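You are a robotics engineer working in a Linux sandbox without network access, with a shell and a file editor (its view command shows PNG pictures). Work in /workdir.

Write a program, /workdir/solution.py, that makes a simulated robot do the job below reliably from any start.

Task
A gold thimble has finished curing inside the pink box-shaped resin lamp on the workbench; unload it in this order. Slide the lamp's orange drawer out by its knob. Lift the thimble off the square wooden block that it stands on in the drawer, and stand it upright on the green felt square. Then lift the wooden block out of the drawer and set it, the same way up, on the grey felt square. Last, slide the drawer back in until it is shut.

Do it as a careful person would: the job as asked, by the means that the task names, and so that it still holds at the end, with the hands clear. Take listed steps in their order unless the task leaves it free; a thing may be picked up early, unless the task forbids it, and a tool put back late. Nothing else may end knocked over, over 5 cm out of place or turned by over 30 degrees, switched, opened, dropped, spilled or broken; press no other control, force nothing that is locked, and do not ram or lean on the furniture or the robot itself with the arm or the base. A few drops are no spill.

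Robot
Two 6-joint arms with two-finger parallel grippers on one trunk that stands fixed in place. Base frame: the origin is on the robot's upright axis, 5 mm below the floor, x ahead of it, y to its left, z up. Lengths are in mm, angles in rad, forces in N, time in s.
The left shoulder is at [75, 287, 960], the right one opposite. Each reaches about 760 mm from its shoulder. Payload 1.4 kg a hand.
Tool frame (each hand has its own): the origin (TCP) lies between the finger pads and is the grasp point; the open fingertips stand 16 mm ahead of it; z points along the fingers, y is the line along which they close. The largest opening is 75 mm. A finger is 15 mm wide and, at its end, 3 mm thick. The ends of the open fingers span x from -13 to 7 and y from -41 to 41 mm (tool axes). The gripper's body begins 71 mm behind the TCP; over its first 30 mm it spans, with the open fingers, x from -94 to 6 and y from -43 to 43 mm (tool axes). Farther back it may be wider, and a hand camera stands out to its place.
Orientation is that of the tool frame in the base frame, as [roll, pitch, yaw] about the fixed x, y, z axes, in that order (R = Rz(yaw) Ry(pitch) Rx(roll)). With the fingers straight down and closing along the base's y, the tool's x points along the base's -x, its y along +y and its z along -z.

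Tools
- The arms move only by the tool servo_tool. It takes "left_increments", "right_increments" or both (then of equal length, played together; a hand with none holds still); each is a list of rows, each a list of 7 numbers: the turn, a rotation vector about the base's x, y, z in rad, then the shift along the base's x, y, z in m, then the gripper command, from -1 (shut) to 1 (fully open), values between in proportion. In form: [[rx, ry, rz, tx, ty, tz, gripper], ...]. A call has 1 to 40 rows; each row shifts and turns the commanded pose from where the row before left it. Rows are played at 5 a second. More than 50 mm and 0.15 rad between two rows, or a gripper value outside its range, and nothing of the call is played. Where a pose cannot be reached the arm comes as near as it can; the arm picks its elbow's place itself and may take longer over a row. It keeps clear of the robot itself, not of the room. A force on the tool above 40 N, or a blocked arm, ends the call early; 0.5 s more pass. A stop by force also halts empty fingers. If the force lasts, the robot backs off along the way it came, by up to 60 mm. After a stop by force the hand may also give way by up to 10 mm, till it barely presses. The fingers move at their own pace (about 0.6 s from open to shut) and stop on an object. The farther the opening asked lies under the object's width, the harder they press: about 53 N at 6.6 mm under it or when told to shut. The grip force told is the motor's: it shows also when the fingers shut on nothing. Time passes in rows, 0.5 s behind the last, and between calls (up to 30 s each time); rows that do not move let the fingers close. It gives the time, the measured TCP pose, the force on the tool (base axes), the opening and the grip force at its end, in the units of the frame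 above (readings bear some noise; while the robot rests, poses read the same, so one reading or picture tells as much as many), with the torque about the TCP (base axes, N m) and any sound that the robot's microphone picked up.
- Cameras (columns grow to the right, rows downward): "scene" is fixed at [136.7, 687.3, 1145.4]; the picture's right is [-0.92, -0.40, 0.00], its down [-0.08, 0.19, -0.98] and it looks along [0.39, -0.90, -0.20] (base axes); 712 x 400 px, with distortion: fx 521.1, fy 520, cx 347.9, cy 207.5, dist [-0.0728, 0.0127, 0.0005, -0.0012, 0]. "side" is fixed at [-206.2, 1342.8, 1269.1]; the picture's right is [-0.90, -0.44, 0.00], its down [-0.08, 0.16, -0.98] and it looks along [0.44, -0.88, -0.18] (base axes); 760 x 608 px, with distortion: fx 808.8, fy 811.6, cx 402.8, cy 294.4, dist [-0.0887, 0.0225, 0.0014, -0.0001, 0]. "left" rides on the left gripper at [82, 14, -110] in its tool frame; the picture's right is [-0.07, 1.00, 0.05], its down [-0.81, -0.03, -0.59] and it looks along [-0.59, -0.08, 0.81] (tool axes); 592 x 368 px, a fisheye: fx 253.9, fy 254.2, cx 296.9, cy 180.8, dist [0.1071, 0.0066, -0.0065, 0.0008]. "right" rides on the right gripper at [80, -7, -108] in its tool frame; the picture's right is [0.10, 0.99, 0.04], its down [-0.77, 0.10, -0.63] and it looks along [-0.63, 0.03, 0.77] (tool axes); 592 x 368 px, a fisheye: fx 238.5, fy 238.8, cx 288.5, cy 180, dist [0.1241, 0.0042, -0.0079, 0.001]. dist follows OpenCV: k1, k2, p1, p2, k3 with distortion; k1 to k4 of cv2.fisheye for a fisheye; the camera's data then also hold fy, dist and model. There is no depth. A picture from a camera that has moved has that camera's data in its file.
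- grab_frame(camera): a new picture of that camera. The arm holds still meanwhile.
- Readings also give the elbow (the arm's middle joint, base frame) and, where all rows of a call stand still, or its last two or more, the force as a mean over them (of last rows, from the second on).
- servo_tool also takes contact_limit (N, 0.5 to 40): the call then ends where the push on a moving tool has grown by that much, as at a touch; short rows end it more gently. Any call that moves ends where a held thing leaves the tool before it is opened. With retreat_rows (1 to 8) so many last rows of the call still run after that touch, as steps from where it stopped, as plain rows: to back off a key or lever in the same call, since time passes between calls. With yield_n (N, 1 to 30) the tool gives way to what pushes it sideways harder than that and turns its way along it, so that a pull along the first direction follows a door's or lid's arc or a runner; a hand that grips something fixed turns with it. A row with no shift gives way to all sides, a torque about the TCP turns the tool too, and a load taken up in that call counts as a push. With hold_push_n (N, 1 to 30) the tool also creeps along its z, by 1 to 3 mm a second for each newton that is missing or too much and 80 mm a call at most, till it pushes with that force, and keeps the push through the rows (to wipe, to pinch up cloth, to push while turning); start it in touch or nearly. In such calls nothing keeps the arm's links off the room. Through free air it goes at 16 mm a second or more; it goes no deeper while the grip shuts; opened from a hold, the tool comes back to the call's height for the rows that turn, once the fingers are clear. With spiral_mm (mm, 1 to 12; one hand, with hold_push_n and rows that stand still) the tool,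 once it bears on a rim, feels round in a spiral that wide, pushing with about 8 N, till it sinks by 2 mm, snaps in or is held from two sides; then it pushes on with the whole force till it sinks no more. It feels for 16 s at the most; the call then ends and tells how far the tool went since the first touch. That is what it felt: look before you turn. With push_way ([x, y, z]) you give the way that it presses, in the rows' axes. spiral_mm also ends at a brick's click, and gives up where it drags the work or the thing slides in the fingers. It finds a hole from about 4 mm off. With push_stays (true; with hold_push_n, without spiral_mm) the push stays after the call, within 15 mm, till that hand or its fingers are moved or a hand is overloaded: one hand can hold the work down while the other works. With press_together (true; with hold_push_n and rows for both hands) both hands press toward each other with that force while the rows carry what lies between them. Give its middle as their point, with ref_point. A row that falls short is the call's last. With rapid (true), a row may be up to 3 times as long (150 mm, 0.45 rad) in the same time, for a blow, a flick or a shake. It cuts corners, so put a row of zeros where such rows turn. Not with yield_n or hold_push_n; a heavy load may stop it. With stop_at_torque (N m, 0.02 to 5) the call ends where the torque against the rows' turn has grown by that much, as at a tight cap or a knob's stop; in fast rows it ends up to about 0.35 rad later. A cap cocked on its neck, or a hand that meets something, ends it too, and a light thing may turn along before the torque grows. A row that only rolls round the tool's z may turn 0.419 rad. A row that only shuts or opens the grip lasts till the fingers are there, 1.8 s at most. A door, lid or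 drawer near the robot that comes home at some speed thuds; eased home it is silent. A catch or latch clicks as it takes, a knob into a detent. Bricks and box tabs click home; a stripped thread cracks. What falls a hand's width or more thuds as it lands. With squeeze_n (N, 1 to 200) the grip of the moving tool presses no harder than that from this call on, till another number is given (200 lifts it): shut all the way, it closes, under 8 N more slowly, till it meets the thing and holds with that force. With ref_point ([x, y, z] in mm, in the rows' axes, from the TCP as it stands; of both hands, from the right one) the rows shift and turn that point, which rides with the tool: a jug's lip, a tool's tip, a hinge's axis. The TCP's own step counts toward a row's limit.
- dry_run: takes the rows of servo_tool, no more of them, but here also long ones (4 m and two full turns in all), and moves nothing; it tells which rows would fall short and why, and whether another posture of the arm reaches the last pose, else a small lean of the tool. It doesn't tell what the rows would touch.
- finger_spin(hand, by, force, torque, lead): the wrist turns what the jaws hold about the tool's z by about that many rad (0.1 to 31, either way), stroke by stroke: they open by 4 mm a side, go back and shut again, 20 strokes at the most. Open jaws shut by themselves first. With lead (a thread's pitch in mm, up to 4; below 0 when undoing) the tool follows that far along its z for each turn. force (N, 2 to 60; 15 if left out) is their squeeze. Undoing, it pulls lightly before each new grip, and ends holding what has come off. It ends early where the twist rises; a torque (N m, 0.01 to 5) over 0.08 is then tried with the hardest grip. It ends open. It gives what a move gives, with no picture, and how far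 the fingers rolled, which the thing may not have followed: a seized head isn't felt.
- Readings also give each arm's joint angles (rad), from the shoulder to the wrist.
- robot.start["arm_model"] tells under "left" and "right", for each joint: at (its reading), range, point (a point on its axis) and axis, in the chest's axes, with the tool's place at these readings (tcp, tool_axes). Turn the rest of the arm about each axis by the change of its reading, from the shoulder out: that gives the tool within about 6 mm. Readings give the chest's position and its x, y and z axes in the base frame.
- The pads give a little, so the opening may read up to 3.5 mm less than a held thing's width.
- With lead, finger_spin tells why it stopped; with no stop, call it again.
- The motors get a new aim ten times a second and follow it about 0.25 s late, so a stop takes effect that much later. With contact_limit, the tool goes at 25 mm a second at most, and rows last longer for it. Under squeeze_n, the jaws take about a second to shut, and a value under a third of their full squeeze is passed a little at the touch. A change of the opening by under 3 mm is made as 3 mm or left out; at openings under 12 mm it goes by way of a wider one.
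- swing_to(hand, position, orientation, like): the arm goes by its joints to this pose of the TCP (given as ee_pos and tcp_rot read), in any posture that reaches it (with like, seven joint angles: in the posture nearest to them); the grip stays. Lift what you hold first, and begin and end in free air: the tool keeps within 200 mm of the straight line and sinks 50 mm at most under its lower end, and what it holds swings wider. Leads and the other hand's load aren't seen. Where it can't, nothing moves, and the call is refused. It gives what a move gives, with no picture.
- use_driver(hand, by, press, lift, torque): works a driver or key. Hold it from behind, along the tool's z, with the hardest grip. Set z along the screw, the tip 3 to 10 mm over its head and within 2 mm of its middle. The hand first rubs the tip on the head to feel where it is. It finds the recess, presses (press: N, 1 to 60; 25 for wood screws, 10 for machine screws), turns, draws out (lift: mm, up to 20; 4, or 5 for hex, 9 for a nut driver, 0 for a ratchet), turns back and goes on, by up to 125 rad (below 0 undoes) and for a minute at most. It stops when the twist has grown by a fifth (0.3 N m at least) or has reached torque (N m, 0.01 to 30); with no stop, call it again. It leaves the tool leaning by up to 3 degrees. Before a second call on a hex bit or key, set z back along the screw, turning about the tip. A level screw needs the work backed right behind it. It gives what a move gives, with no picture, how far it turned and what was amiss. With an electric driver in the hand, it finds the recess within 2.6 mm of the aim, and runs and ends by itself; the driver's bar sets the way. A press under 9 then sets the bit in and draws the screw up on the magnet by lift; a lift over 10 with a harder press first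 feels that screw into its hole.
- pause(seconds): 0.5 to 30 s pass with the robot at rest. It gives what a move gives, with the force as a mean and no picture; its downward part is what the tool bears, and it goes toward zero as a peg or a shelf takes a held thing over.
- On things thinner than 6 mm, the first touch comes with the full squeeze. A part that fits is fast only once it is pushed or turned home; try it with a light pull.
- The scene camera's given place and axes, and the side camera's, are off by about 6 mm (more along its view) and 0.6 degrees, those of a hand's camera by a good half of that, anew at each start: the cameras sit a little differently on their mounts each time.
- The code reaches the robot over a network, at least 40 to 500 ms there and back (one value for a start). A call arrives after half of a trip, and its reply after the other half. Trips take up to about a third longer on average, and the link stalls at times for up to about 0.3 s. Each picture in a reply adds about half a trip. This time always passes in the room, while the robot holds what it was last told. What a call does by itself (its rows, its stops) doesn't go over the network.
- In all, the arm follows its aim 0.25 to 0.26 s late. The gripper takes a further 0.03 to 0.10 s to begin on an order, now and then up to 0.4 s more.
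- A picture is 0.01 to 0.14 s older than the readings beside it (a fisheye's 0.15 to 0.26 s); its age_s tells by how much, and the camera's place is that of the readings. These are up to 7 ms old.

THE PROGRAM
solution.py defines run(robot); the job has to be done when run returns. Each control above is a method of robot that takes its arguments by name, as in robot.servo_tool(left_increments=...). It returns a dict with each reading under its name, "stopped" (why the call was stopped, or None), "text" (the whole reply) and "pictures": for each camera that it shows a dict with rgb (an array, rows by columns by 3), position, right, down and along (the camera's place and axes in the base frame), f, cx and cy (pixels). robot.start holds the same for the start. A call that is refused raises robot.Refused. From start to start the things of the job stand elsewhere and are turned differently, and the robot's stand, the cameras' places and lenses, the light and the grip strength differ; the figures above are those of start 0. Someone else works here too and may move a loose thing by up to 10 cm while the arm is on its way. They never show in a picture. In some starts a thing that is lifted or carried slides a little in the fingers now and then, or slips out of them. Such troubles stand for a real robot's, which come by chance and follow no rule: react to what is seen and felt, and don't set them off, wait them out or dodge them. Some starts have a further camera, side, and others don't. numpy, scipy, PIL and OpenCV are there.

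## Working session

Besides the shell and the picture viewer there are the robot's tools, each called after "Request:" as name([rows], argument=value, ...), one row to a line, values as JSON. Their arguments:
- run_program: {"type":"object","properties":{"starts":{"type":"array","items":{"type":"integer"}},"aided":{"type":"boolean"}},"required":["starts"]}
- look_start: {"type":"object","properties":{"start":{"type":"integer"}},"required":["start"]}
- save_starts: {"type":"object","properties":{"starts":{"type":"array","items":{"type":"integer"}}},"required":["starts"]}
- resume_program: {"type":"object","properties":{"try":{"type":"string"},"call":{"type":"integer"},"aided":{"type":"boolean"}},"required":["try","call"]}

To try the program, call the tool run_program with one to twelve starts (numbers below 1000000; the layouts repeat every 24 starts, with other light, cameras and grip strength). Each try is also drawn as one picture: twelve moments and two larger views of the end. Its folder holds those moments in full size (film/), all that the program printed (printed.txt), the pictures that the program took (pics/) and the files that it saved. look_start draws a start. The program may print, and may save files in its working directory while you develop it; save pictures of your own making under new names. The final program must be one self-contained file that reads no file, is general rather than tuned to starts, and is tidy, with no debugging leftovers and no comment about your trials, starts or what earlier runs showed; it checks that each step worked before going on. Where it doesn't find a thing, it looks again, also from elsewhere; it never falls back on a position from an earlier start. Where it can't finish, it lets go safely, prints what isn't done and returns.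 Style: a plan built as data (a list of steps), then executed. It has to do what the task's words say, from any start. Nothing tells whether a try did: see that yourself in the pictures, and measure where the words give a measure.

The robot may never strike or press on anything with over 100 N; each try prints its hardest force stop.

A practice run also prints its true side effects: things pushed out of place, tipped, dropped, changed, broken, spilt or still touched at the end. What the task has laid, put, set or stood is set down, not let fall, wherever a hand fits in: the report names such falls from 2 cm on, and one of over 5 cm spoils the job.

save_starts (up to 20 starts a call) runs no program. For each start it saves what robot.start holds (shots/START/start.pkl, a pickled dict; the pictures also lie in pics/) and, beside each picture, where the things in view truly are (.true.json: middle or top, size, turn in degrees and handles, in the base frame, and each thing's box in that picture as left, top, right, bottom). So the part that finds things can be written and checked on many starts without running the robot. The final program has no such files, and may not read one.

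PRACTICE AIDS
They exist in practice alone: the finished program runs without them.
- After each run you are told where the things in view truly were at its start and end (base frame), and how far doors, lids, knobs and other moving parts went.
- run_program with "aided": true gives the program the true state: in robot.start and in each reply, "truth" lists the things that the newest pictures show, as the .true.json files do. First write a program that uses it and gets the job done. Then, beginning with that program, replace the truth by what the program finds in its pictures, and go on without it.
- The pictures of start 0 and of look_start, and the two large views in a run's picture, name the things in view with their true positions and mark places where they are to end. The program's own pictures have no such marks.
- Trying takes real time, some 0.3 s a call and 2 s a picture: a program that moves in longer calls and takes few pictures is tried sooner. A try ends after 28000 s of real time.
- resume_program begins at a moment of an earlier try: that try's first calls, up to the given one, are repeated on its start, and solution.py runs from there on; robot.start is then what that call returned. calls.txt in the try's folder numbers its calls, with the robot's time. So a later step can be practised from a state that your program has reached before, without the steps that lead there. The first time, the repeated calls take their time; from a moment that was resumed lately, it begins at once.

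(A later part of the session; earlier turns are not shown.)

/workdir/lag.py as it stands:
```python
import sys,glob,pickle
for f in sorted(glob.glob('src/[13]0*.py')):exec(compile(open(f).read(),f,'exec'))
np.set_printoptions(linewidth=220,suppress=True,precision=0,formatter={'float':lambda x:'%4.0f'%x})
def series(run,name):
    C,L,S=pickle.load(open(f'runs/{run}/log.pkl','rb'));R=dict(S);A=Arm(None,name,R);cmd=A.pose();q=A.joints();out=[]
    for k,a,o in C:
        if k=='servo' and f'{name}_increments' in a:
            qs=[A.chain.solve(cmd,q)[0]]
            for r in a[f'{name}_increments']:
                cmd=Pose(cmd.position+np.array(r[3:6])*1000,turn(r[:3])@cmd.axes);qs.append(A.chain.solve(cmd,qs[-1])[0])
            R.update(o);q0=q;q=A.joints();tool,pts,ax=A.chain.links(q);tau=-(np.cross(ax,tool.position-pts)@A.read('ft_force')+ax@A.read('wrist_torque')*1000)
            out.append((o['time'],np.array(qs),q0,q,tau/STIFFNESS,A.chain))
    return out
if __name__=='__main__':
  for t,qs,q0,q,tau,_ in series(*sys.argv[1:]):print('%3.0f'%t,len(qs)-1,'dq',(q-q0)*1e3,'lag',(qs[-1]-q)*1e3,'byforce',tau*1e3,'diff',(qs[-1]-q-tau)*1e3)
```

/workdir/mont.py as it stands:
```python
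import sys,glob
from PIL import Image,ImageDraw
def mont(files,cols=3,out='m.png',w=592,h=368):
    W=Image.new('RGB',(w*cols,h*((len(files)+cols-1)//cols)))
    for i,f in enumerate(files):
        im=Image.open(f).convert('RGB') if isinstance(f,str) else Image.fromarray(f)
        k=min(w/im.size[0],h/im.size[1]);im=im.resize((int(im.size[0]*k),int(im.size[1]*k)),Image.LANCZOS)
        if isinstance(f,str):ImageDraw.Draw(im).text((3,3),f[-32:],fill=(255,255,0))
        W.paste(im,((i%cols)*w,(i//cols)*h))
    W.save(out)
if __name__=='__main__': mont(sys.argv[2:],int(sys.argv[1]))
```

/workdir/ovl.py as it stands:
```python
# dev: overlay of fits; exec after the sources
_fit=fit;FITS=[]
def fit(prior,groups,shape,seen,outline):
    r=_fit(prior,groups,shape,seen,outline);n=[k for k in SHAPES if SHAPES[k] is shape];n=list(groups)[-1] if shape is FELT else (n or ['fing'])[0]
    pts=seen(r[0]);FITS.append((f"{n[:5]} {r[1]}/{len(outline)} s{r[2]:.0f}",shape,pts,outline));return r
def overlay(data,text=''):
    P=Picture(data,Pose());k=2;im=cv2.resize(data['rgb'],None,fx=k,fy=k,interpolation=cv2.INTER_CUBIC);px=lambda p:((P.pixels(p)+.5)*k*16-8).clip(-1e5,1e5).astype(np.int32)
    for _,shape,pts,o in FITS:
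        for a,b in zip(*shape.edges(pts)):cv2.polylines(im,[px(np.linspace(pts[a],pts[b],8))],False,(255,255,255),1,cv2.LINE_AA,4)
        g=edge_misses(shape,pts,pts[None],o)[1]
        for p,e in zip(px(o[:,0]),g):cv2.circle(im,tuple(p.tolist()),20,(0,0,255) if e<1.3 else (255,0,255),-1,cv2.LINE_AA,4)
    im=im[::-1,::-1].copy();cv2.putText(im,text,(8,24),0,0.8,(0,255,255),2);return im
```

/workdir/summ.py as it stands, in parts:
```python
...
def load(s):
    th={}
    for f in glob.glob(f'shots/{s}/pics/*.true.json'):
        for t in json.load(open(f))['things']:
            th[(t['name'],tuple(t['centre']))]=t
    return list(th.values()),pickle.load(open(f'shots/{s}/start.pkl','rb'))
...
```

```bash
cd /workdir && cat src/60_job.py; cat build.sh; cat drop2.py; cat h.sh
```

```text
# ---------------------------------------------------------------- the steps

# Places for the left hand to look from, mirrored for the right: position, pitch, yaw.
LOOKOUTS = [((380, 240, 1050), 30, -35), ((400, 200, 1050), 45, -20), ((330, 170, 1050), 18, -10)]
SAFE_HEIGHT, CARRY_HEIGHT = 135, 82     # over the bench
STEADY_FORCE = 18                       # N
BENDING = [0.5, 1, 1, 3, 2, 1]          # degrees by which a load may put the joints off their readings
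SHUT = 1.5
ATTEMPTS = 5


class Job:
    """The steps of the job. Each checks its outcome and raises Failed if it did not come about."""

    def __init__(self, robot):
        readings = dict(robot.start)
        self.left, self.right = Arm(robot, "left", readings), Arm(robot, "right", readings)
        self.scene = Scene(robot, {"left": self.left, "right": self.right})
        self.lamp_stood, self.taken_at = None, {}

    # moving

    def hand(self, arm):
        return self.scene.pose(arm.name)

    def joints_near(self, arm, goal):
        """Joint readings for a pose, with the fingers raised as far as it takes to reach there."""
        hinge = unit(np.cross(goal.position - arm.shoulder, Z))
        for lean in range(0, 51, 2):
            leaning = Pose(goal.position, turn(hinge * lean * DEG) @ goal.axes)
            joints = self.scene.joints_for(arm, leaning, elbow_bend=0.42)
            if joints is not None:
                return joints
        raise Failed(f"the {arm.name} hand cannot reach there")

    def go(self, arm, *goals, stride=25):
        arm.move([self.joints_near(arm, goal) for goal in goals], stride)

    def park(self, arm, lookout=LOOKOUTS[0]):
        (x, y, z), pitch, yaw = lookout
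        start, goal = self.hand(arm), Pose((x, y * arm.side, z), hand_axes(pitch, yaw * arm.side))
        rise = max(0, self.scene.belief["bench"][0] + SAFE_HEIGHT - start.position[2])
        if arm.name not in self.scene.carrier.values():
            arm.asked_opening = WIDE_OPEN
        self.go(arm, start.moved(Z * rise - X * rise / 4), goal, stride=30)
        arm.trim(self.joints_near(arm, goal))

    def approach(self, arm, name, goal, standoffs):
        """Come up to a pose in a thing's frame, looking again from each stand-off (back, up)."""
        scene = self.scene
        for back, up in standoffs:
            for _ in range(3):
                aim = scene.pose(name) @ goal
                self.go(arm, stand_off(aim, back, up), stride=20)
                self.see(arm, name, "drawer", "lamp", FELTS.get(name))
                if np.linalg.norm((scene.pose(name) @ goal).position - aim.position) < 25:
                    break
                if (back, up) != standoffs[0]:
                    raise Failed(f"the {name} has moved")
        aim, start = scene.pose(name) @ goal, self.hand(arm)
        self.go(arm, aim.toward(start, min(0.5, 8 / np.linalg.norm(aim.position - start.position))), stride=7)
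        scene.look(arm)
        if np.linalg.norm((scene.pose(name) @ goal).position - self.hand(arm).position) > 20:
            raise Failed(f"the hand did not get to the {name}")
        self.go(arm, scene.pose(name) @ goal, stride=4)

    def holding(self, arm, name):
        low, high = GRIPS[name]["widths"]
        return low < arm.read("grip_width") < high

    def check_hold(self, arm, name):
        if not self.holding(arm, name):
            raise Failed(f"the {name} is not between the fingers")

    def close_on(self, arm, name):
        arm.grip(0, squeeze_n=GRIPS[name]["squeeze"])
        self.check_hold(arm, name)

    # looking

    def see(self, arm, *names):
        if self.scene.look(arm).sighted.isdisjoint(names):
            raise Failed(f"the {names[0]} is not to be seen")

    def survey(self, *needed):
        """Look from the free hands, from one place after another, till these things have been seen."""
        missing = set(needed)
        for lookout in LOOKOUTS:
            for arm in (self.left, self.right):
                if arm.name not in self.scene.carrier.values():
                    self.park(arm, lookout)
                    missing -= self.scene.look(arm).sighted
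                    if lookout is not LOOKOUTS[0]:
                        self.park(arm)
            if not missing:
                return
        raise Failed("not found: " + ", ".join(sorted(missing)))

    def nearer_arm(self, spot):
        return min(self.scene.arms.values(), key=lambda arm: np.linalg.norm(spot - arm.shoulder))

    def look_down(self, arm, spot, swing):
        """Look at a spot from as low over it as there is room for the hand."""
        scene = self.scene
        over = Pose(np.r_[spot[:2], scene.belief["bench"]], hand_axes(15, bearing(arm, spot) + swing))
        shifts = np.outer(range(90, 200, 10), Z) - 20 * unit(spot - arm.shoulder)
        self.go(arm, over.moved(shifts[Solids(scene).crowding(arm, over, 100, [], shifts - 10 * Z).argmin()]))
        return scene.look(arm)

    def examine(self, name, spot):
        """Look round a spot from three sides; if the thing shows from all of them, note how it lies."""
        scene, arm, votes = self.scene, self.nearer_arm(spot), []
        for swing, radius in ((0, 50), (-25, 15), (25, 15)):
            scores, poses = zip(*self.look_down(arm, spot, swing).guesses(name, spot, radius))
            if max(scores) < 0.75 * CLEARLY_SEEN[name]:
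                break
            votes.append(scores)
            spot = poses[np.argmax(scores)].position
        self.park(arm)
        if len(votes) < 3 or np.mean(votes, 0).max() < CLEARLY_SEEN[name]:
            return False
        pose = poses[np.mean(votes, 0).argmax()]
        scene.put(name, scene.landing(name, pose.position, -Z, 0)[1] or "bench", pose, [5, 5, 2, 2, 2, 10])
        scene.lost.discard(name)
        return True

    def search(self, name):
        """Find a lost thing: where it was last, or else wherever the lookouts show something like it."""
        self.scene.lost.add(name)
        last = self.scene.pose(name).position
        if self.examine(name, last):
            return
        for lookout, arm in product(LOOKOUTS, (self.left, self.right)):
            self.park(arm, lookout)
            score, pose = max(self.scene.look(arm).guesses(name, last, 130), key=lambda guess: guess[0])
            self.park(arm)
            if score > 0.75 * CLEARLY_SEEN[name] and self.examine(name, pose.position):
                return
        raise Failed(f"the {name} is not to be found")

    # the drawer

    def steady_lamp(self):
        """Hold the lamp down with the left hand, since it stands loose."""
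        scene, arm = self.scene, self.left
        arm.asked_opening = 0
        self.approach(arm, "lamp", plan_rest(scene, arm), [(80, 45), (10, 16)])
        height = arm.pose().position[2]
        arm.press(-Z * 2)
        if arm.pose().position[2] < height - 12:
            raise Failed("the hand does not rest on the lamp")
        arm.press(-Z * STEADY_FORCE)
        scene.loosen("left joints", BENDING)
        scene.look(arm)
        self.lamp_stood = scene.pose("lamp").position

    def take_knob(self, opening, present):
        """Get a grasp on the knob that suits the way to this opening."""
        arm, grasp = self.right, plan_knob_grasp(self.scene, self.right, opening, present)
        if grasp is not present:
            if present:
                self.let_go(arm)
            arm.asked_opening = GRIPS["knob"]["opening"]
            self.approach(arm, "drawer", grasp, [(60, 60), (22, 22)])
            self.close_on(arm, "knob")
        return grasp

    def stroke(self, length, stride):
        """Draw the held knob out by about this much; gives how far the drawer is seen to have gone."""
        scene, arm = self.scene, self.right
        slide, hand, lamp = scene.slide, self.hand(arm), scene.pose("lamp")
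        arm.play([arm.command.moved(-length * lamp.axes[:, 0])], stride)
        drawn = (hand.position - self.hand(arm).position) @ lamp.axes[:, 0]
        scene.belief = scene.belief.reset("slide", slide + drawn, abs(drawn) / 2 + 1)
        scene.loosen("lamp", [abs(drawn) / 2, 3, 2])
        self.see(arm, "drawer")
        scene.look(self.left)
        self.check_hold(arm, "knob")
        if np.linalg.norm(scene.pose("lamp").position - self.lamp_stood) > 20:
            raise Failed("the lamp goes along with the drawer")
        return abs(scene.slide - slide)

    def slide_to(self, opening):
        for count in range(10):
            way = opening - self.scene.slide
            if abs(way) < 2:
                return
            self.stroke(way if abs(way) < 22 else np.sign(way) * min(abs(way) - 10, 40 if count else 25), stride=6)
        raise Failed("the drawer does not slide")

    def ease_home(self):
        """Push the drawer in, slowly at the end, till it goes no farther."""
        self.slide_to(min(6, self.scene.slide))
        for _ in range(4):
            gone = self.stroke(-4 - max(self.scene.slide, 0), stride=0.6)
            if self.scene.slide < -0.5 or gone < 0.7 and self.scene.slide < SHUT:
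                return

    def slide_drawer(self, *openings):
        """Take the knob and slide the drawer to these openings while the other hand steadies the lamp."""
        scene, arm, grasp = self.scene, self.right, None
        self.steady_lamp()
        for opening in openings:
            grasp = self.take_knob(opening, grasp)
            if opening > 0:
                self.slide_to(opening)
            else:
                self.ease_home()
        self.let_go(arm)
        self.park(arm)
        self.let_go(self.left)
        scene.loosen("slide", 4)
        scene.loosen("lamp", [4, 3, 1])
        scene.look(self.left)
        self.park(self.left)
        scene.look(self.left)

    def open_drawer(self):
        self.slide_drawer(FULLY_OUT, plan_opening(self.scene, FELTS))
        if self.scene.slide < JUST_OUT - 6:
            raise Failed("the drawer is not out")

    def shut_drawer(self):
        self.slide_drawer(min(HALF_OUT, self.scene.slide), 0)
        if self.scene.slide > SHUT:
            raise Failed("the drawer is not shut")

    # the thimble and the block

    def pick(self, name):
        scene = self.scene
        arm, grasp = plan_grasp(scene, name)
        arm.asked_opening = GRIPS[name]["opening"]
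        height = (scene.pose(name) @ grasp).position[2] - scene.belief["bench"][0]
        self.go(arm, stand_off(scene.pose(name) @ grasp, 40, SAFE_HEIGHT + 10 - height))
        try:
            self.approach(arm, name, grasp, [(40, 75), (10, 36)])
            self.close_on(arm, name)
        except Failed:
            scene.lost.add(name)
            raise
        scene.put(name, arm.name, scene.pose(name), [2, 2, 2, 4, 4, 4])
        start = self.taken_at[name] = self.hand(arm)
        lift = scene.belief["bench"][0] + CARRY_HEIGHT - (scene.pose(name) @ SHAPES[name].points)[:, 2].min()
        self.go(arm, start.moved(Z * 20), start.moved(Z * lift - X * 8), stride=10)
        self.check_hold(arm, name)
        scene.look(arm)

    def place(self, name):
        scene, felt = self.scene, FELTS[name]
        arm = scene.arms[scene.carrier[name]]
        opening = min(WIDE_OPEN, arm.read("grip_width") + 14)
        for up, stride in ((CARRY_HEIGHT - PATCH[1][2], 18), (25, 6), (-3, 6)):
            aim = scene.pose(felt).position
            self.go(arm, plan_set_down(scene, arm, name, opening).moved(Z * up), stride=stride)
            self.check_hold(arm, name)
            if felt not in scene.look(arm).sighted and up > 0:
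                self.survey(felt)
            if np.linalg.norm(scene.pose(felt).position - aim) > 15:
                raise Failed(f"the {felt} has moved")
        arm.grip(opening)
        scene.put(name, "bench", scene.pose(name), [4, 4, 2, 4, 4, 4])
        self.go(arm, self.hand(arm).moved(Z * 40 - X * 8), stride=8)
        if name not in scene.look(arm).sighted or not self.on_felt(name):
            scene.lost.add(name)
        self.park(arm)
        scene.look(arm)

    def on_felt(self, name):
        pose = self.scene.pose(FELTS[name]).inverse() @ self.scene.pose(name)
        return abs(pose.position[:2]).max() < 32 and pose.position[2] < 14 and pose.axes[2, 2] > np.cos(15 * DEG)

    def transfer(self, name):
        """Take a thing from wherever it is to its felt."""
        scene = self.scene
        if name in scene.lost:
            self.search(name)
        if scene.carrier[name] not in scene.arms:
            opening = plan_opening(scene, [name])
            if scene.slide > opening + 6 or scene.carrier[name] == "drawer" and scene.slide < JUST_OUT - 8:
                self.slide_drawer(opening)
            self.pick(name)
        self.place(name)
        if name in scene.lost:
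            self.search(name)
        if not self.on_felt(name):
            raise Failed(f"the {name} does not stand on the {FELTS[name]}")

    def confirm(self, name):
        """See that a thing still stands on its felt, and put it back if not."""
        scene = self.scene
        if scene.carrier[name] not in scene.arms:
            arm = self.nearer_arm(scene.pose(name).position)
            sighted = self.look_down(arm, scene.pose(name).position, 0).sighted
            self.park(arm)
            if name not in sighted or not self.on_felt(name):
                self.search(name)
        if not self.on_felt(name):
            self.transfer(name)

    # after trouble

    def let_go(self, arm):
        """Take a hand off whatever it presses on or grips."""
        if arm.resting_joints is not None:
            arm.press(np.zeros(3))
            self.scene.loosen(f"{arm.name} joints", BENDING)
        elif arm.asked_opening == 0:
            arm.grip(arm.read("grip_width") + 19)
        self.go(arm, stand_off(self.hand(arm), 15, 35), stride=10)

    def withdraw(self, arm, keep):
        """Get a hand clear. What it still holds is kept aloft, or else put back where it was taken."""
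        scene = self.scene
        for name in [name for name in scene.carrier if scene.carrier[name] == arm.name]:
            arm.grip(0)
            if self.holding(arm, name):
                rise = scene.belief["bench"][0] + CARRY_HEIGHT - scene.pose(name).position[2]
                self.go(arm, self.hand(arm).moved(Z * rise), stride=10)
                if keep:
                    return
                self.go(arm, self.taken_at[name].moved(Z * 70), self.taken_at[name], stride=8)
            scene.put(name, "bench", scene.pose(name), 1)
            scene.lost.add(name)
        if self.hand(arm).position[2] < scene.belief["bench"][0] + SAFE_HEIGHT:
            self.let_go(arm)
        self.park(arm)
        scene.loosen("slide", 5)
        scene.look(arm)


PLAN = [
    ("find the lamp and the felts", Job.survey, ("drawer", "green felt", "grey felt")),
    ("slide the drawer out", Job.open_drawer, ()),
    ("stand the thimble on the green felt", Job.transfer, ("thimble",)),
    ("set the block on the grey felt", Job.transfer, ("block",)),
    ("slide the drawer shut", Job.shut_drawer, ()),
    ("see that the thimble still stands on its felt", Job.confirm, ("thimble",)),
    ("see that the block is still on its felt", Job.confirm, ("block",)),
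]


def succeeds(robot, words, step, *arguments):
    try:
        step(*arguments)
    except (Failed, robot.Refused) as trouble:
        print(f"Trouble with '{words}': {trouble}")
        return False
    return True


def run(robot):
    job = Job(robot)
    for index, (words, step, arguments) in enumerate(PLAN):
        for attempt in range(1, ATTEMPTS + 1):
            if succeeds(robot, words, step, job, *arguments):
                print(f"Done: {words}")
                break
            for arm in (job.right, job.left):
                succeeds(robot, f"get the {arm.name} hand clear", job.withdraw, arm, attempt < ATTEMPTS)
        else:
            print("Not done: " + "; ".join(entry[0] for entry in PLAN[index:]))
            return
#!/bin/sh
cd /workdir
if [ "$1" = dev ]; then cat src/*.py ovl.py dev.py $2 > solution.py; else cat src/*.py > solution.py; fi
python -m py_compile solution.py && wc -l solution.py

# deliberate low drops at lift (dev only)
DROPS={'thimble':[25],'block':[35]}
_close=Job.close_on
def close_on(J,arm,name):
    _close(J,arm,name)
    if DROPS.get(name):
        h=J.hand(arm);J.go(arm,Pose(h.position+(0,4,DROPS[name].pop(0)),turn(Y*-.03)@h.axes),stride=10)
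        arm.grip(arm.read('grip_width')+5);arm.grip(0)
        raise Failed('DROPPED ON PURPOSE')
Job.close_on=close_on
#!/bin/sh
# h.sh RUN pattern: events with the last go/est before each
W=300 ./v.sh "$1" "$2" | awk '/^ go/{g=$0} /^ est/{e=$0} /^ grip/{if(g)print g;if(e)print e;g="";e="";print} /Trouble|Done|Not done|EXC|!!|guess/{if(e)print e;e="";print}' | sed 's/np.float64//; s/ moved.*//; s/Trouble with .*.: /T: /; s/\(err \[[^]]*\]\) \[[^]]*\]/\1/; s/ None//' | cut -c1-120
```

```bash
cd /workdir && ls runs | tail -8; cat v.sh f.sh g.sh; cat dev.py; cat sh2.py; cat ed.py; ./h.sh 021_start20 . | head -80
```

```text
020_start13
020_start20
020_start209
020_start7
021_start13
021_start20
021_start209
021_start7
#!/bin/sh
# v.sh RUN [from-pattern] : condensed dev log
cd /workdir; sed -n "/${2:-.}/,\$p" runs/$1/dev.txt | sed 's/  */ /g; s/\[ /[/g; s/ \]/]/g; s/\. / /g; s/\.\]/]/g' | cut -c1-${W:-190}
#!/bin/sh
# f.sh RUN pattern : very condensed log
W=300 ./v.sh "$1" "$2" | sed 's/| jump[^|]*|/|/; s/ s[0-9],/,/g; s/fing [0-9/]*,//; s/\(err \[[^]]*\]\) \[[^]]*\]/\1/' | grep -v 'go . t.* 10[456][0-9]\]' | cut -c1-${W:-135}
#!/bin/sh
# g.sh RUN pattern: only events
W=300 ./v.sh "$1" "$2" | grep "Trouble\|Done\|Not done\|EXC\|!!\|guess\|grip\|est " | sed 's/np.float64//; s/ moved.*//; s/Trouble with .*.: /T: /' | cut -c1-130

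# ---- dev harness: logs every call, prints estimates against the truth
import pickle,traceback,sys
np.set_printoptions(linewidth=250,suppress=True,precision=1)
REPLAY=0;CALLS=[];LOOKS=[];TR={}
class Spy:
    def __init__(s,r):s.r=r;s.start=r.start;s.Refused=r.Refused
    def servo_tool(s,**k):
        o=s.r.servo_tool(**k);CALLS.append(('servo',k,{a:b for a,b in o.items() if a!='pictures'}))
        ex={a:b for a,b in o.items() if a not in s.start and 'allow a turn' not in a and 'mean force' not in a and 'stops so' not in a}
        if ex or o['stopped']:print('   !!',o['stopped'],{a:b for a,b in ex.items() if 'stopped' not in a})
        return o
    def grab_frame(s,**k):
        o=s.r.grab_frame(**k);CALLS.append(('grab',k,dict(o)))
        for t in o.get('truth',[]):TR[t['name']]=t
        return o
_look=Scene.look
def look(S,arm,*a,**k):
    FITS.clear();h0=S.pose(arm.name).inverse();b={n:h0@S.pose(n).position for n in SHAPES};GS.clear();V=_look(S,arm,*a,**k);seen=V.sighted;CAMS.append((V.camera(S.belief).position,V.camera(S.belief).axes,{n:(S.pose(n).position,S.pose(n).axes) for n in list(SHAPES)+["bench"]},dict(S.carrier),S.belief["thimble size"]));h=S.pose(arm.name).inverse();o=CALLS[-1][2];T={t['name']:t for t in o.get('truth',[])}
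    LOOKS.append((arm.name,o['pictures'][arm.name],[(f[0],f[1].parts,f[1].senses,f[2],f[3]) for f in FITS]))
    print(f'  L{len(LOOKS)-1}',arm.name[0],'|',', '.join(f[0] for f in FITS),*GS,'| jump',*[f"{n[:5]} {np.linalg.norm(h@S.pose(n).position-b[n]):.1f}" for n in sorted(seen)],'| slide %.1f'%S.slide,'lamp',S.belief['lamp'])
    tr=T.get('resin lamp tray')
    if tr:
        u=-unit(np.array(tr['axis']));print('       true slide',tr['now'],'lamp',(np.array(tr['handles'][0])+u*tr['now']),'%.1f'%heading(u),*[f"{n[-5:]} {T[n]['centre'][:2]} z{T[n]['foot_top_z'][0]-TR.setdefault('z',tr['handles'][0][2]-35):.0f} t{T[n]['tilt']}" for n in('thimble','printing block') if n in T])
    for n in('thimble','block'):
        t=T.get(n if n=='thimble' else 'printing block')
        if S.carrier[n]!='drawer' and (n in seen or S.carrier[n]==arm.name):
            p=S.pose(n);print('       est',n,S.carrier[n],p.position-Z*S.belief['bench'],'tilt %.0f'%(np.arccos(min(1,p.axes[2,2]))/DEG),'true',t and (t['centre'][:2],t['foot_top_z'][0]-TR['z'],t['tilt']))
    return V
GS=[];CAMS=[];_bg=View.block_guess
def bg(V,*a):
    r=_bg(V,*a);GS.append("B%.2f"%r[0]);return r
View.block_guess=bg
_gs=View.guesses
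def gs(V,*a):
    r=_gs(V,*a);i=np.argmax([g[0] for g in r]);print("    guess",a[0],i,"%.2f up %.2f"%(r[i][0],r[0][0]),r[i][1] and r[i][1].position-Z*V.scene.belief["bench"]);return r
View.guesses=gs
Scene.look=look
_move=Arm.move
def move(A,goals,*a,**k):
    r=_move(A,goals,*a,**k);g=A.chain.pose(goals[-1]);p=A.pose()
    print('  go',A.name[0],'t%.0f'%A.readings['time'],g.position.round(),'pitch %.0f yaw %.0f'%(np.arccos(-g.axes[2,2])/DEG,heading(g.axes[:,2])),'err',p.position-g.position,turn_between(g.axes,p.axes)/DEG,'F',A.read('ft_force'),'w',A.read('grip_width'));return r
Arm.move=move
_press=Arm.press
def press(A,f,*a,**k):
    p=A.pose();r=_press(A,f,*a,**k);print('  press',A.name[0],f,'moved',A.pose().position-p.position,turn_between(p.axes,A.pose().axes)/DEG,'F',A.read('ft_force'));return r
Arm.press=press
_grip=Arm.grip
def grip(A,*a,**k):
    p=A.pose();r=_grip(A,*a,**k);print('  grip',A.name[0],a,r,A.read('finger_force'),'moved',A.pose().position-p.position);return r
Arm.grip=grip
_run=run
def run(robot):
    out=sys.stdout
    if not REPLAY:sys.stdout=open('dev.txt','w')
    try:_run(Spy(robot))
    except Exception:print('EXC',[(f.name,f.lineno) for f in traceback.extract_tb(sys.exc_info()[2])][2:],sys.exc_info()[1])
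    finally:
        if not REPLAY:pickle.dump((CALLS,LOOKS,dict(robot.start,cams=CAMS)),open('log.pkl','wb'));sys.stdout.close();sys.stdout=out
# sh2.py RUN idx.. : overlays of logged looks -> m.png
import sys,glob,pickle
from mont import mont
for f in sorted(glob.glob('src/[1-4]*.py'))+['ovl.py']:exec(compile(open(f).read(),f,'exec'))
ims=[];raw='raw' in sys.argv
for a in sys.argv[1:]:
    if '_' in a:run=a;L=pickle.load(open(f'runs/{a}/log.pkl','rb'))[1]
    elif a!='raw':
        c,d,F=L[int(a)];FITS.clear()
        for n,parts,senses,pts,o in([] if raw else F):
            s=Shape(pts);s.parts,s.senses=parts,senses;FITS.append((n,s,pts,o))
        ims.append(overlay(d,f'{run} L{a} {c}'))
mont(ims,2,w=900,h=560) if len(ims)<=4 else mont(ims,3,w=640,h=398)
def sub(f,a,b):
    import glob
    f=glob.glob(f'src/{f}*')[0] if f.isdigit() else f
    s=open(f).read();assert s.count(a)==1,(f,s.count(a),a);open(f,'w').write(s.replace(a,b))
def cut(f,a,b,new):
    import glob;f=glob.glob(f'src/{f}*')[0];s=open(f).read();i=s.index(a);j=s.index(b,i) if b else len(s);open(f,'w').write(s[:i]+new+s[j:])
Done: find the lamp and the felts
 go r t27 [594 -34 910] pitch 59 yaw 30 err [0.5 0.6 1.3] F [-8 -3.3 -0.6] w 40.1
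 grip r (0,) 33.2
 grip r ((40.1),) 0.0
Done: slide the drawer out
 go r t65 [563 -37 928] pitch 38 yaw 27 err [-0.7 0.4 0.7] F [-6.1 -3.6 -1.6] w 40.1
 grip r (0,) 16.3
 go r t70 [562 -32 953] pitch 39 yaw 26 err [-1.4 -0.6 -2.8] F [-1.7 -1.7 -3.5] w 16.3
 grip r ((21.3),) 0.1
 grip r (0,) 43.3
T: DROPPED ON PURPOSE
 grip r ((19.0),) 0.1
 guess thimble 12 0.80 up 0.80 [573.3 -26.5 47.7]
 guess thimble 0 0.81 up 0.81 [566.1 -30.5 36.4]
 guess thimble 0 0.83 up 0.83 [567.2 -33.4 36.3]
 go r t105 [563 -32 927] pitch 37 yaw 30 err [-1.8 -1.7 -2] F [-1.5 0 1] w 40.3
 grip r (0,) 17.3
 go r t119 [391 -221 888] pitch 36 yaw 11 err [1.1 0.5 1.9] F [0.3 -1.3 2.4] w 17.5
 est thimble right [400.4 -217.7 5.7] tilt 0 true ([399.0, -223.0], 5.0, 1)
 grip r ((32.0),) 0.0
 est thimble bench [402.9 -217.2 6] tilt 1 true ([399.0, -223.0], 5.0, 0)
Done: stand the thimble on the green felt
 go r t136 [569 -33 907] pitch 38 yaw 3 err [-0.9 -1.1 -5.1] F [7 5.5 1.1] w 74.6
 grip r (0,) 25.6
T: the block is not between the fingers
 grip r ((84.3),) 0.2
 est thimble bench [400.9 -218.2 6] tilt 0 true ([399.0, -223.0], 5.0, 0)
 guess block 0 0.46 up 0.46 [570.4 -30.6 8.4]
 guess block 0 0.48 up 0.48 [575.8 -29.5 5.4]
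 guess block 0 0.47 up 0.47 [572.6 -25.3 5.8]
 go r t170 [575 -33 904] pitch 37 yaw 3 err [0.6 -0.7 0.6] F [3 2.1 0.3] w 74.9
 grip r (0,) 25.4
T: the block is not between the fingers
 grip r ((84.3),) 0.2
 est thimble bench [401.2 -217.8 6.1] tilt 1 true ([399.0, -223.0], 5.0, 0)
 guess block 0 0.45 up 0.45 [572.1 -28.9 7.3]
 guess block 0 0.50 up 0.50 [570.2 -30.1 8.2]
 guess block 0 0.46 up 0.46 [571.1 -25.3 5.9]
 go r t203 [575 -33 904] pitch 38 yaw 3 err [0.3 -1.4 -0.6] F [4.5 2.7 0.7] w 74.9
 grip r (0,) 25.1
T: the block is not between the fingers
 grip r ((84.3),) 0.1
 est thimble bench [401 -217.4 6.2] tilt 3 true ([399.0, -223.0], 5.0, 0)
 guess block 0 0.45 up 0.45 [573.3 -26.3 6]
 guess block 0 0.48 up 0.48 [572.2 -28.3 6.1]
 guess block 0 0.47 up 0.47 [568.5 -30.7 10.3]
 go r t237 [572 -33 906] pitch 39 yaw 4 err [-0.1 0.7 2.2] F [-0.8 -0.1 1.4] w 74.9
 grip r (0,) 27.7
 go r t241 [573 -29 939] pitch 41 yaw 3 err [-0.5 -0.9 -2.5] F [3.6 2.5 -0.1] w 49.4
 grip r ((54.4),) 0.0
 grip r (0,) 43.4
T: DROPPED ON PURPOSE
 grip r ((19.0),) 0.1
 est thimble bench [401.1 -216.6 6.4] tilt 4 true ([399.0, -223.0], 5.0, 0)
 guess block 0 0.44 up 0.44 [574.7 -19.4 7.9]
 guess block 0 0.48 up 0.48 [574.4 -21.3 8]
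 guess block 0 0.47 up 0.47 [568.1 -23.1 11.7]
 go r t278 [573 -28 907] pitch 39 yaw 4 err [2.4 1.1 1.3] F [6.3 3.6 0.9] w 74.6
 grip r (0,) 27.3
 !! stopped in row 7 (right hand): the held thing left the tool; the commanded pose is now the measured one {}
T: the held thing left the tool; the commanded pose is now the measured one
 grip r (0,) 18.9
 grip r ((19.0),) 0.1
 est thimble bench [401.2 -216.7 6.5] tilt 6 true ([399.0, -223.0], 5.0, 0)
Not done: set the block on the grey felt; slide the drawer shut; see that the thimble still stands on its felt; see that
```

```bash
cd /workdir && W=200 ./v.sh 021_start20 'Done: stand' | head -24; python - <<'E'
import pickle
C,L,S=pickle.load(open('runs/021_start20/log.pkl','rb'))
for i,c in enumerate(C):
    if c[0]=='servo' and 'squeeze_n' in c[1]:
        print(i,c[1]['squeeze_n'],c[2]['time'],c[2]['right_grip_width'],c[2]['right_finger_force'],c[2]['right_ft_force'], c[2]['text'][-200:].replace('\n',' | ') if 0 else '')
E
```

```text
Done: stand the thimble on the green felt
 go r t130 [528 -38 1017] pitch 38 yaw 4 err [2.3 0.3 0.2] [0.1 -0.1 0.1] F [0.5 -1.9 -0.7] w 74.6
 go r t131 [528 -39 986] pitch 38 yaw 4 err [0.4 -0.2 -6.6] [-0.6 0.7 -0] F [1 -0.5 -1.2] w 74.6
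 L36 r | fing 153/247 s0, drawe 268/296 s2, lamp 31/32 s0, block 55/63 s2 B0.38 | jump block 6.6 drawe 5.7 lamp 6.2 | slide 103.8 lamp [596.1 -31.3 1.3]
 true slide 104.9 lamp [598.9 -39 895] 0.6 imble [399.0, -223.0] z5 t0 block [570.0, -39.0] z13 t0
 go r t133 [558 -30 946] pitch 38 yaw 3 err [0.8 -0.8 -1.5] [0 -0.1 0.2] F [-9.1 -5.2 -1.4] w 74.6
 L37 r | fing 77/254 s0, drawe 309/387 s2, lamp 40/48 s2, block 55/68 s2 B0.34 | jump block 3.4 drawe 2.6 lamp 3.4 | slide 104.6 lamp [596.1 -32 1.3]
 true slide 104.9 lamp [598.9 -39 895] 0.6 imble [399.0, -223.0] z5 t0 block [570.0, -39.0] z13 t0
 go r t135 [568 -32 916] pitch 38 yaw 3 err [0.9 -1.4 -1.7] [-0.1 0 -0.2] F [1 1.2 3.4] w 74.6
 L38 r | fing 70/201 s0, drawe 331/400 s3, lamp 25/44 s7 B0.27 | jump drawe 2.2 lamp 1.5 | slide 105.1 lamp [594.1 -33.6 1.5]
 true slide 104.9 lamp [598.9 -39 895] 0.6 imble [399.0, -223.0] z5 t0 block [570.0, -39.0] z13 t0
 go r t136 [569 -33 907] pitch 38 yaw 3 err [-0.9 -1.1 -5.1] [-0.4 0.4 -0.2] F [7 5.5 1.1] w 74.6
 grip r (0,) None 25.6 moved [0.2 0.7 -0.9]
Trouble with 'set the block on the grey felt': the block is not between the fingers
 grip r (np.float64(84.3),) None 0.2 moved [0 0.1 0]
 go r t142 [553 -34 936] pitch 38 yaw 2 err [0 0.8 -4.3] [-0.4 0.3 0.3] F [6.6 3.9 -0.5] w 74.9
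 go r t145 [383 -241 1052] pitch 32 yaw 32 err [2.6 -0.1 -0.6] [0.1 -0.3 0.2] F [4.3 0.4 2.4] w 74.9
 L39 r | fing 145/213 s0, drawe 79/82 s1, green 74/74 s1, grey 60/60 s0, thimb 25/33 s1 | jump drawe 2.2 green 3.3 grey 4.8 thimb 3.7 | slide 103.8 lamp [594 -33.7 1.5]
 true slide 104.9 lamp [598.9 -39.9 895] 1.1 imble [399.0, -223.0] z5 t0 block [570.0, -40.0] z13 t0
 est thimble bench [400.9 -218.2 6] tilt 0 true ([399.0, -223.0], 5.0, 0)
 go l t147 [382 235 1053] pitch 31 yaw -33 err [-0 -2 -1] [-0.2 -0 -0.1] F [3.5 -0.4 2.5] w 74.4
 L40 l | fing 145/224 s0, drawe 48/50 s0, green 41/43 s0, grey 82/82 s1, lamp 6/14 s0, thimb 9/13 s0 | jump drawe 1.7 green 2.3 grey 3.1 | slide 105.4 lamp [593.9 -33.3 1.4]
 true slide 104.9 lamp [598.9 -39.9 895] 1.1 imble [399.0, -223.0] z5 t0 block [570.0, -40.0] z13 t0
 go r t150 [552 -43 961] pitch 31 yaw 26 err [-0.8 -1.2 -3.3] [0 0.4 -0] F [-12.3 -7.1 -5] w 74.9
21 35 29.1 21.1 33.2 [-3.7, -1.7, 0.7] 
50 20 68.6 16.3 16.3 [-5.6, -3.2, 0.3] 
75 20 107.7 18.0 17.3 [-4.6, -2.2, -0.3] 
97 30 138.7 65.3 25.6 [-0.4, -0.1, 0.1] 
119 30 171.8 65.3 25.4 [5.2, 2.8, 1.5] 
141 30 205.7 65.3 25.1 [0.9, 0.6, 0.3] 
163 30 239.7 49.4 27.7 [-4.2, -3.7, -1.1] 
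188 30 280.9 49.4 27.3 [-3.1, -1.7, 0.4] 
```

```bash
cd /workdir && for r in runs/019_* runs/016_* runs/021_*; do ./h.sh $(basename $r) . | grep -B2 'grip . (0,)' | grep '^ go' | grep -v 'w 1[0-9]\|w 49' | awk '{printf "%s | ", $0} END{print ""}' | sed 's/go \(.\) t[0-9]* \[[^]]*\] pitch \([0-9]*\) yaw [-0-9]* /\1 p\2 /g; s/ F \[[^]]*\]//g'; done | cut -c1-200; W=170 ./f.sh 021_start7 'Done: stand' | sed -n '10,40p'
```

```text
 r p58 err [0 0.2 0.5] w 40.0 |  r p51 err [0.6 1 2.6] w 40.0 |  l p52 err [1.6 -0.6 -0.8] w 75.1 |  r p59 err [-0.7 -0.8 -0.3] w 40.0 | 
 r p60 err [-0.1 -0.3 -0.5] w 40.0 |  r p43 err [1.1 0.9 4.9] w 40.0 |  r p47 err [-0.5 -0.4 -1.6] w 74.7 | 
 r p61 err [-0.7 0.2 0.8] w 40.0 |  l p43 err [-0.6 0.8 0.1] w 40.0 |  l p43 err [0.1 0.5 -2.1] w 74.7 |  r p60 err [-0.7 -0.9 -1.8] w 40.0 | 
 r p65 err [0.4 -1.3 -0.5] w 40.1 |  r p60 err [2.2 -0.3 2.9] w 40.1 |  l p53 err [1.3 -1.1 2.6] w 74.5 |  r p63 err [-0.9 -0.1 -0.5] w 39.8 | 
 r p58 err [-0.8 0.3 1.7] w 40.0 |  r p50 err [0.3 -0.7 0.6] w 40.0 |  r p50 err [0.6 0.1 2.9] w 75.0 |  r p58 err [0.3 -2.2 -0.4] w 40.0 | 
 r p54 err [-0.6 0.9 -0.9] w 39.9 |  r p42 err [-0.6 0.4 -0.5] w 39.9 |  l p35 err [-0.8 -0.6 -2.1] w 74.9 |  r p53 err [0.4 -1.6 -1.5] w 39.1 | 
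 r p56 err [-0.5 0.1 0.2] w 40.0 |  r p51 err [-0.7 0 -0.2] w 40.1 |  l p56 err [-1 1 0.6] w 75.1 |  r p56 err [-0.5 -0.5 -1] w 39.1 |  r p56 err [-0.3 0.1 1.3] w 40.0 | 
 r p53 err [1.9 2.6 0.7] w 40.0 |  r p42 err [-0.7 -0 -0.5] w 40.0 |  r p43 err [1.6 0.2 0.2] w 75.0 |  r p53 err [-1.8 0.2 -1.5] w 40.0 | 
 r p54 err [-0.1 -0.2 -0.1] w 40.1 |  r p43 err [-0.9 -1.7 -2.2] w 40.3 |  l p51 err [-0.9 0.8 0.3] w 74.9 | 
 r p57 err [0.5 0.1 0.1] w 40.0 |  r p36 err [-0.3 -0.5 -3.1] w 41.0 |  r p37 err [-1.9 -0.4 -6] w 74.9 |  r p51 err [0.8 -0.7 -0.4] w 40.0 | 
 r p56 err [0.6 -1.9 -0.8] w 39.9 |  r p44 err [-0.6 -0.2 -2.1] w 39.9 |  l p45 err [0.7 -2 1.7] w 75.0 |  r p30 err [0.5 -1.1 -3.9] w 75.0 |  l p47 err [3.1 -1.4 5.7] w 74.8 |  r p55 err [2.1 -0.1 -5
 r p58 err [1.3 -0.7 -0.6] w 39.9 |  l p50 err [-1.1 0.7 -3] w 39.9 |  l p51 err [-0.3 -0.5 -1.6] w 74.4 |  r p59 err [-1.8 -0.4 -1.9] w 39.6 | 
 r p58 err [1.1 0.6 -0.2] w 40.0 |  r p50 err [-1.8 1.3 -2.7] w 39.8 |  r p49 err [0.9 0.5 0.2] w 74.6 |  r p58 err [-0.5 -1 -0.7] w 39.5 | 
 r p57 err [-0.2 -0.1 -0.4] w 40.0 |  r p36 err [-0.8 0.7 2.3] w 40.0 |  r p37 err [-0.5 0.5 5.3] w 74.6 |  r p55 err [-4.9 -0.9 2.7] w 39.4 |  r p57 err [-1.2 1.3 -1.1] w 41.0 | 
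 r p53 err [0.2 -1.7 0.6] w 40.2 |  r p33 err [-0.9 -0 -2.5] w 40.2 |  r p32 err [-1 0.4 -3] w 41.7 |  r p33 err [-0.8 1.1 -0.5] w 74.9 |  r p53 err [-0.9 -0.5 -2.9] w 40.2 | 
 r p61 err [1.4 -0.5 0.4] w 40.0 |  l p43 err [-0.6 0.3 -1.5] w 40.0 |  l p43 err [0.7 -0.2 -5.5] w 75.0 |  r p63 err [-0.5 0.6 -0.3] w 40.0 | 
 r p53 err [-0.2 -0.2 -0.2] w 40.0 |  r p42 err [-0.9 -0.2 -3] w 40.0 |  r p42 err [-0.3 -1 0.1] w 38.9 |  l p35 err [-0.7 -0 -1.7] w 75.0 |  l p34 err [0.4 -1.1 1.3] w 75.0 |  r p53 err [-0.1 0.1 0.6
 r p59 err [0.5 0.6 1.3] w 40.1 |  r p38 err [-0.7 0.4 0.7] w 40.1 |  r p37 err [-1.8 -1.7 -2] w 40.3 |  r p38 err [-0.9 -1.1 -5.1] w 74.6 |  r p37 err [0.6 -0.7 0.6] w 74.9 |  r p38 err [0.3 -1.4 -0.
 r p57 err [-0.3 -0.4 0.3] w 40.0 |  r p36 err [-0.6 -0.5 -4.3] w 41.0 |  l p47 err [0.7 0.4 1.7] w 40.0 |  r p49 err [-2.4 -0.8 -1.1] w 39.7 | 
 r p59 err [1.2 0.6 0.1] w 40.0 |  r p54 err [0.1 1.8 2.8] w 40.0 |  r p54 err [-0.7 0.4 0.7] w 39.3 |  l p46 err [-0 1.2 1.7] w 74.8 | 
 L38 l |  drawe 290/339, lamp 26/35 s0 B0.13 | slide 102.0 lamp [662.6 23 -0.9]
 true slide 103.0 lamp [654 43 889] 0.6 imble [450.0, -162.0] z5 t0 block [627.0, 43.0] z13 t0
 go l t154 [627 46 888] pitch 46 yaw 4 err [-0 1.2 1.7] F [-7.5 3.5 -1.1] w 74.8
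 grip l (0,) None 26.0 moved [1.8 0.2 -1]
 go l t159 [628 51 924] pitch 48 yaw 4 err [-1.2 2 -4] F [3.8 -2.3 -1.1] w 49.5
 grip l (np.float64(54.5),) None 0.1 moved [0.8 -0.3 2.2]
 grip l (0,) None 42.1 moved [1 1.2 2.8]
Trouble with 'set the block on the grey felt': DROPPED ON PURPOSE
 L39 r |  drawe 55/63, green 91/91, grey 35/37, thimb 14/20 s0 | slide 102.7 lamp [662.6 23.1 -0.9]
 true slide 103.1 lamp [654.1 43 889] 0.6 imble [450.0, -162.0] z5 t0 block [624.0, 39.0] z13 t5
 est thimble bench [456.3 -174 5.1] tilt 11 true ([450.0, -162.0], 5.0, 0)
 grip l (np.float64(19.0),) None 0.0 moved [-0.1 -0.3 -0.1]
 go l t170 [614 54 960] pitch 48 yaw 4 err [0.4 -1.3 -0.9] F [2.4 -0.4 -1] w 19.0
 L40 l |  drawe 85/87, green 43/46, grey 78/78, lamp 7/15 s0 | slide 103.6 lamp [662.6 22.5 -0.7]
 true slide 103.1 lamp [654.1 43 889] 0.6 imble [450.0, -162.0] z5 t0 block [624.0, 39.0] z13 t5
 go l t178 [609 53 941] pitch 38 yaw -20 err [2.3 -1 -1.2] F [-10 5.6 -1.3] w 74.6
 L41 l |  drawe 298/343 s13, lamp 32/41 s1 | slide 104.5 lamp [662.2 23.7 -0.6]
 true slide 103.1 lamp [654.1 43 889] 0.6 imble [450.0, -162.0] z5 t0 block [624.0, 39.0] z13 t5
 guess block 0 0.44 up 0.44 [686.6 -96.7 5.9]
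Trouble with 'set the block on the grey felt': the left hand cannot reach there
 L42 r |  drawe 55/64, green 89/89, grey 41/42, thimb 12/20 s0 | slide 103.3 lamp [662.2 23.7 -0.6]
 true slide 103.1 lamp [654.1 43 889] 0.6 imble [450.0, -162.0] z5 t0 block [624.0, 39.0] z13 t5
 est thimble bench [456.5 -173.9 5.1] tilt 11 true ([450.0, -162.0], 5.0, 0)
 go l t182 [598 58 975] pitch 39 yaw -20 err [0.5 -3.2 -2.5] F [13.4 -7.3 4.4] w 74.6
 L43 l |  drawe 85/88, green 41/48, grey 76/76, lamp 9/15 s0 | slide 104.5 lamp [662.1 23.4 -0.3]
 true slide 103.1 lamp [654.1 43 889] 0.6 imble [450.0, -162.0] z5 t0 block [624.0, 39.0] z13 t5
 go l t190 [607 58 947] pitch 38 yaw -20 err [-0.5 0.5 2.1] F [-9.3 3.6 -2.8] w 74.6
 L44 l |  drawe 270/309, lamp 23/27 s2 | slide 102.0 lamp [661.9 22.5 -0.4]
 true slide 103.1 lamp [654.1 43 889] 0.6 imble [450.0, -162.0] z5 t0 block [624.0, 39.0] z13 t5
 guess block 0 0.46 up 0.46 [686.7 -96.5 8.5]
Trouble with 'set the block on the grey felt': the left hand cannot reach there
```

```bash
cd /workdir && cat lag3.py; python sh2.py 021_start7 41 44 021_start20 38 41 raw
```

```text
from lag import *
from scipy.optimize import least_squares
np.set_printoptions(formatter={'float':lambda x:'%5.1f'%x})
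D=[]
for run in ['008_start18','008_start1','008_start19','008_start2']:
 for name in('left','right'):
  for t,qs,q0,q,tau,ch in series(run,name):
    if abs(qs[-1]-qs[0]).max()>1e-3 and abs(qs[-1]-q)[3]<0.022 and abs(qs[0]-q0).max()<.06 and len(qs)>2:
        tool,pts,ax=ch.links(q);r=unit((tool.position-pts[0])*(1,1,0));B=np.array([r,np.cross(Z,r),Z]);D.append((qs,qs[-1]-q,B@np.cross(ax,tool.position-pts).T,(tool.position-pts[0])@r))
def res(p,mode):
    o=[]
    for qs,lag,J,r in D:
        band=p[:6]*1e-3*(1+np.r_[0,1,1,0,0,0]*p[7]*(r-550)/550*(mode>0));l=np.zeros(6)
        for d in np.diff(qs,axis=0):l=np.clip(l+p[6]*d,-band,band)
        o.append(J@(l-lag+np.r_[0,p[8:11],0,0]*1e-3*(mode>1)))
    return np.array(o)
p0=np.r_[FRICTION_LAG*1e3,.8,1,0,0,0];slow=np.array([np.linalg.norm(d[2]@(d[0][-1]-d[0][-2]))<7 for d in D]);print(len(D),slow.sum(),np.sqrt((res(p0,0)**2).mean(0)),np.sqrt((res(p0,0)[slow]**2).mean(0)))
for m in(0,1,2):
    s=least_squares(lambda p:(res(p,m)*(1+slow[:,None])).ravel(),p0);r=res(s.x,m);print(s.x,np.sqrt((r**2).mean(0)),np.sqrt((r[slow]**2).mean(0)))
```

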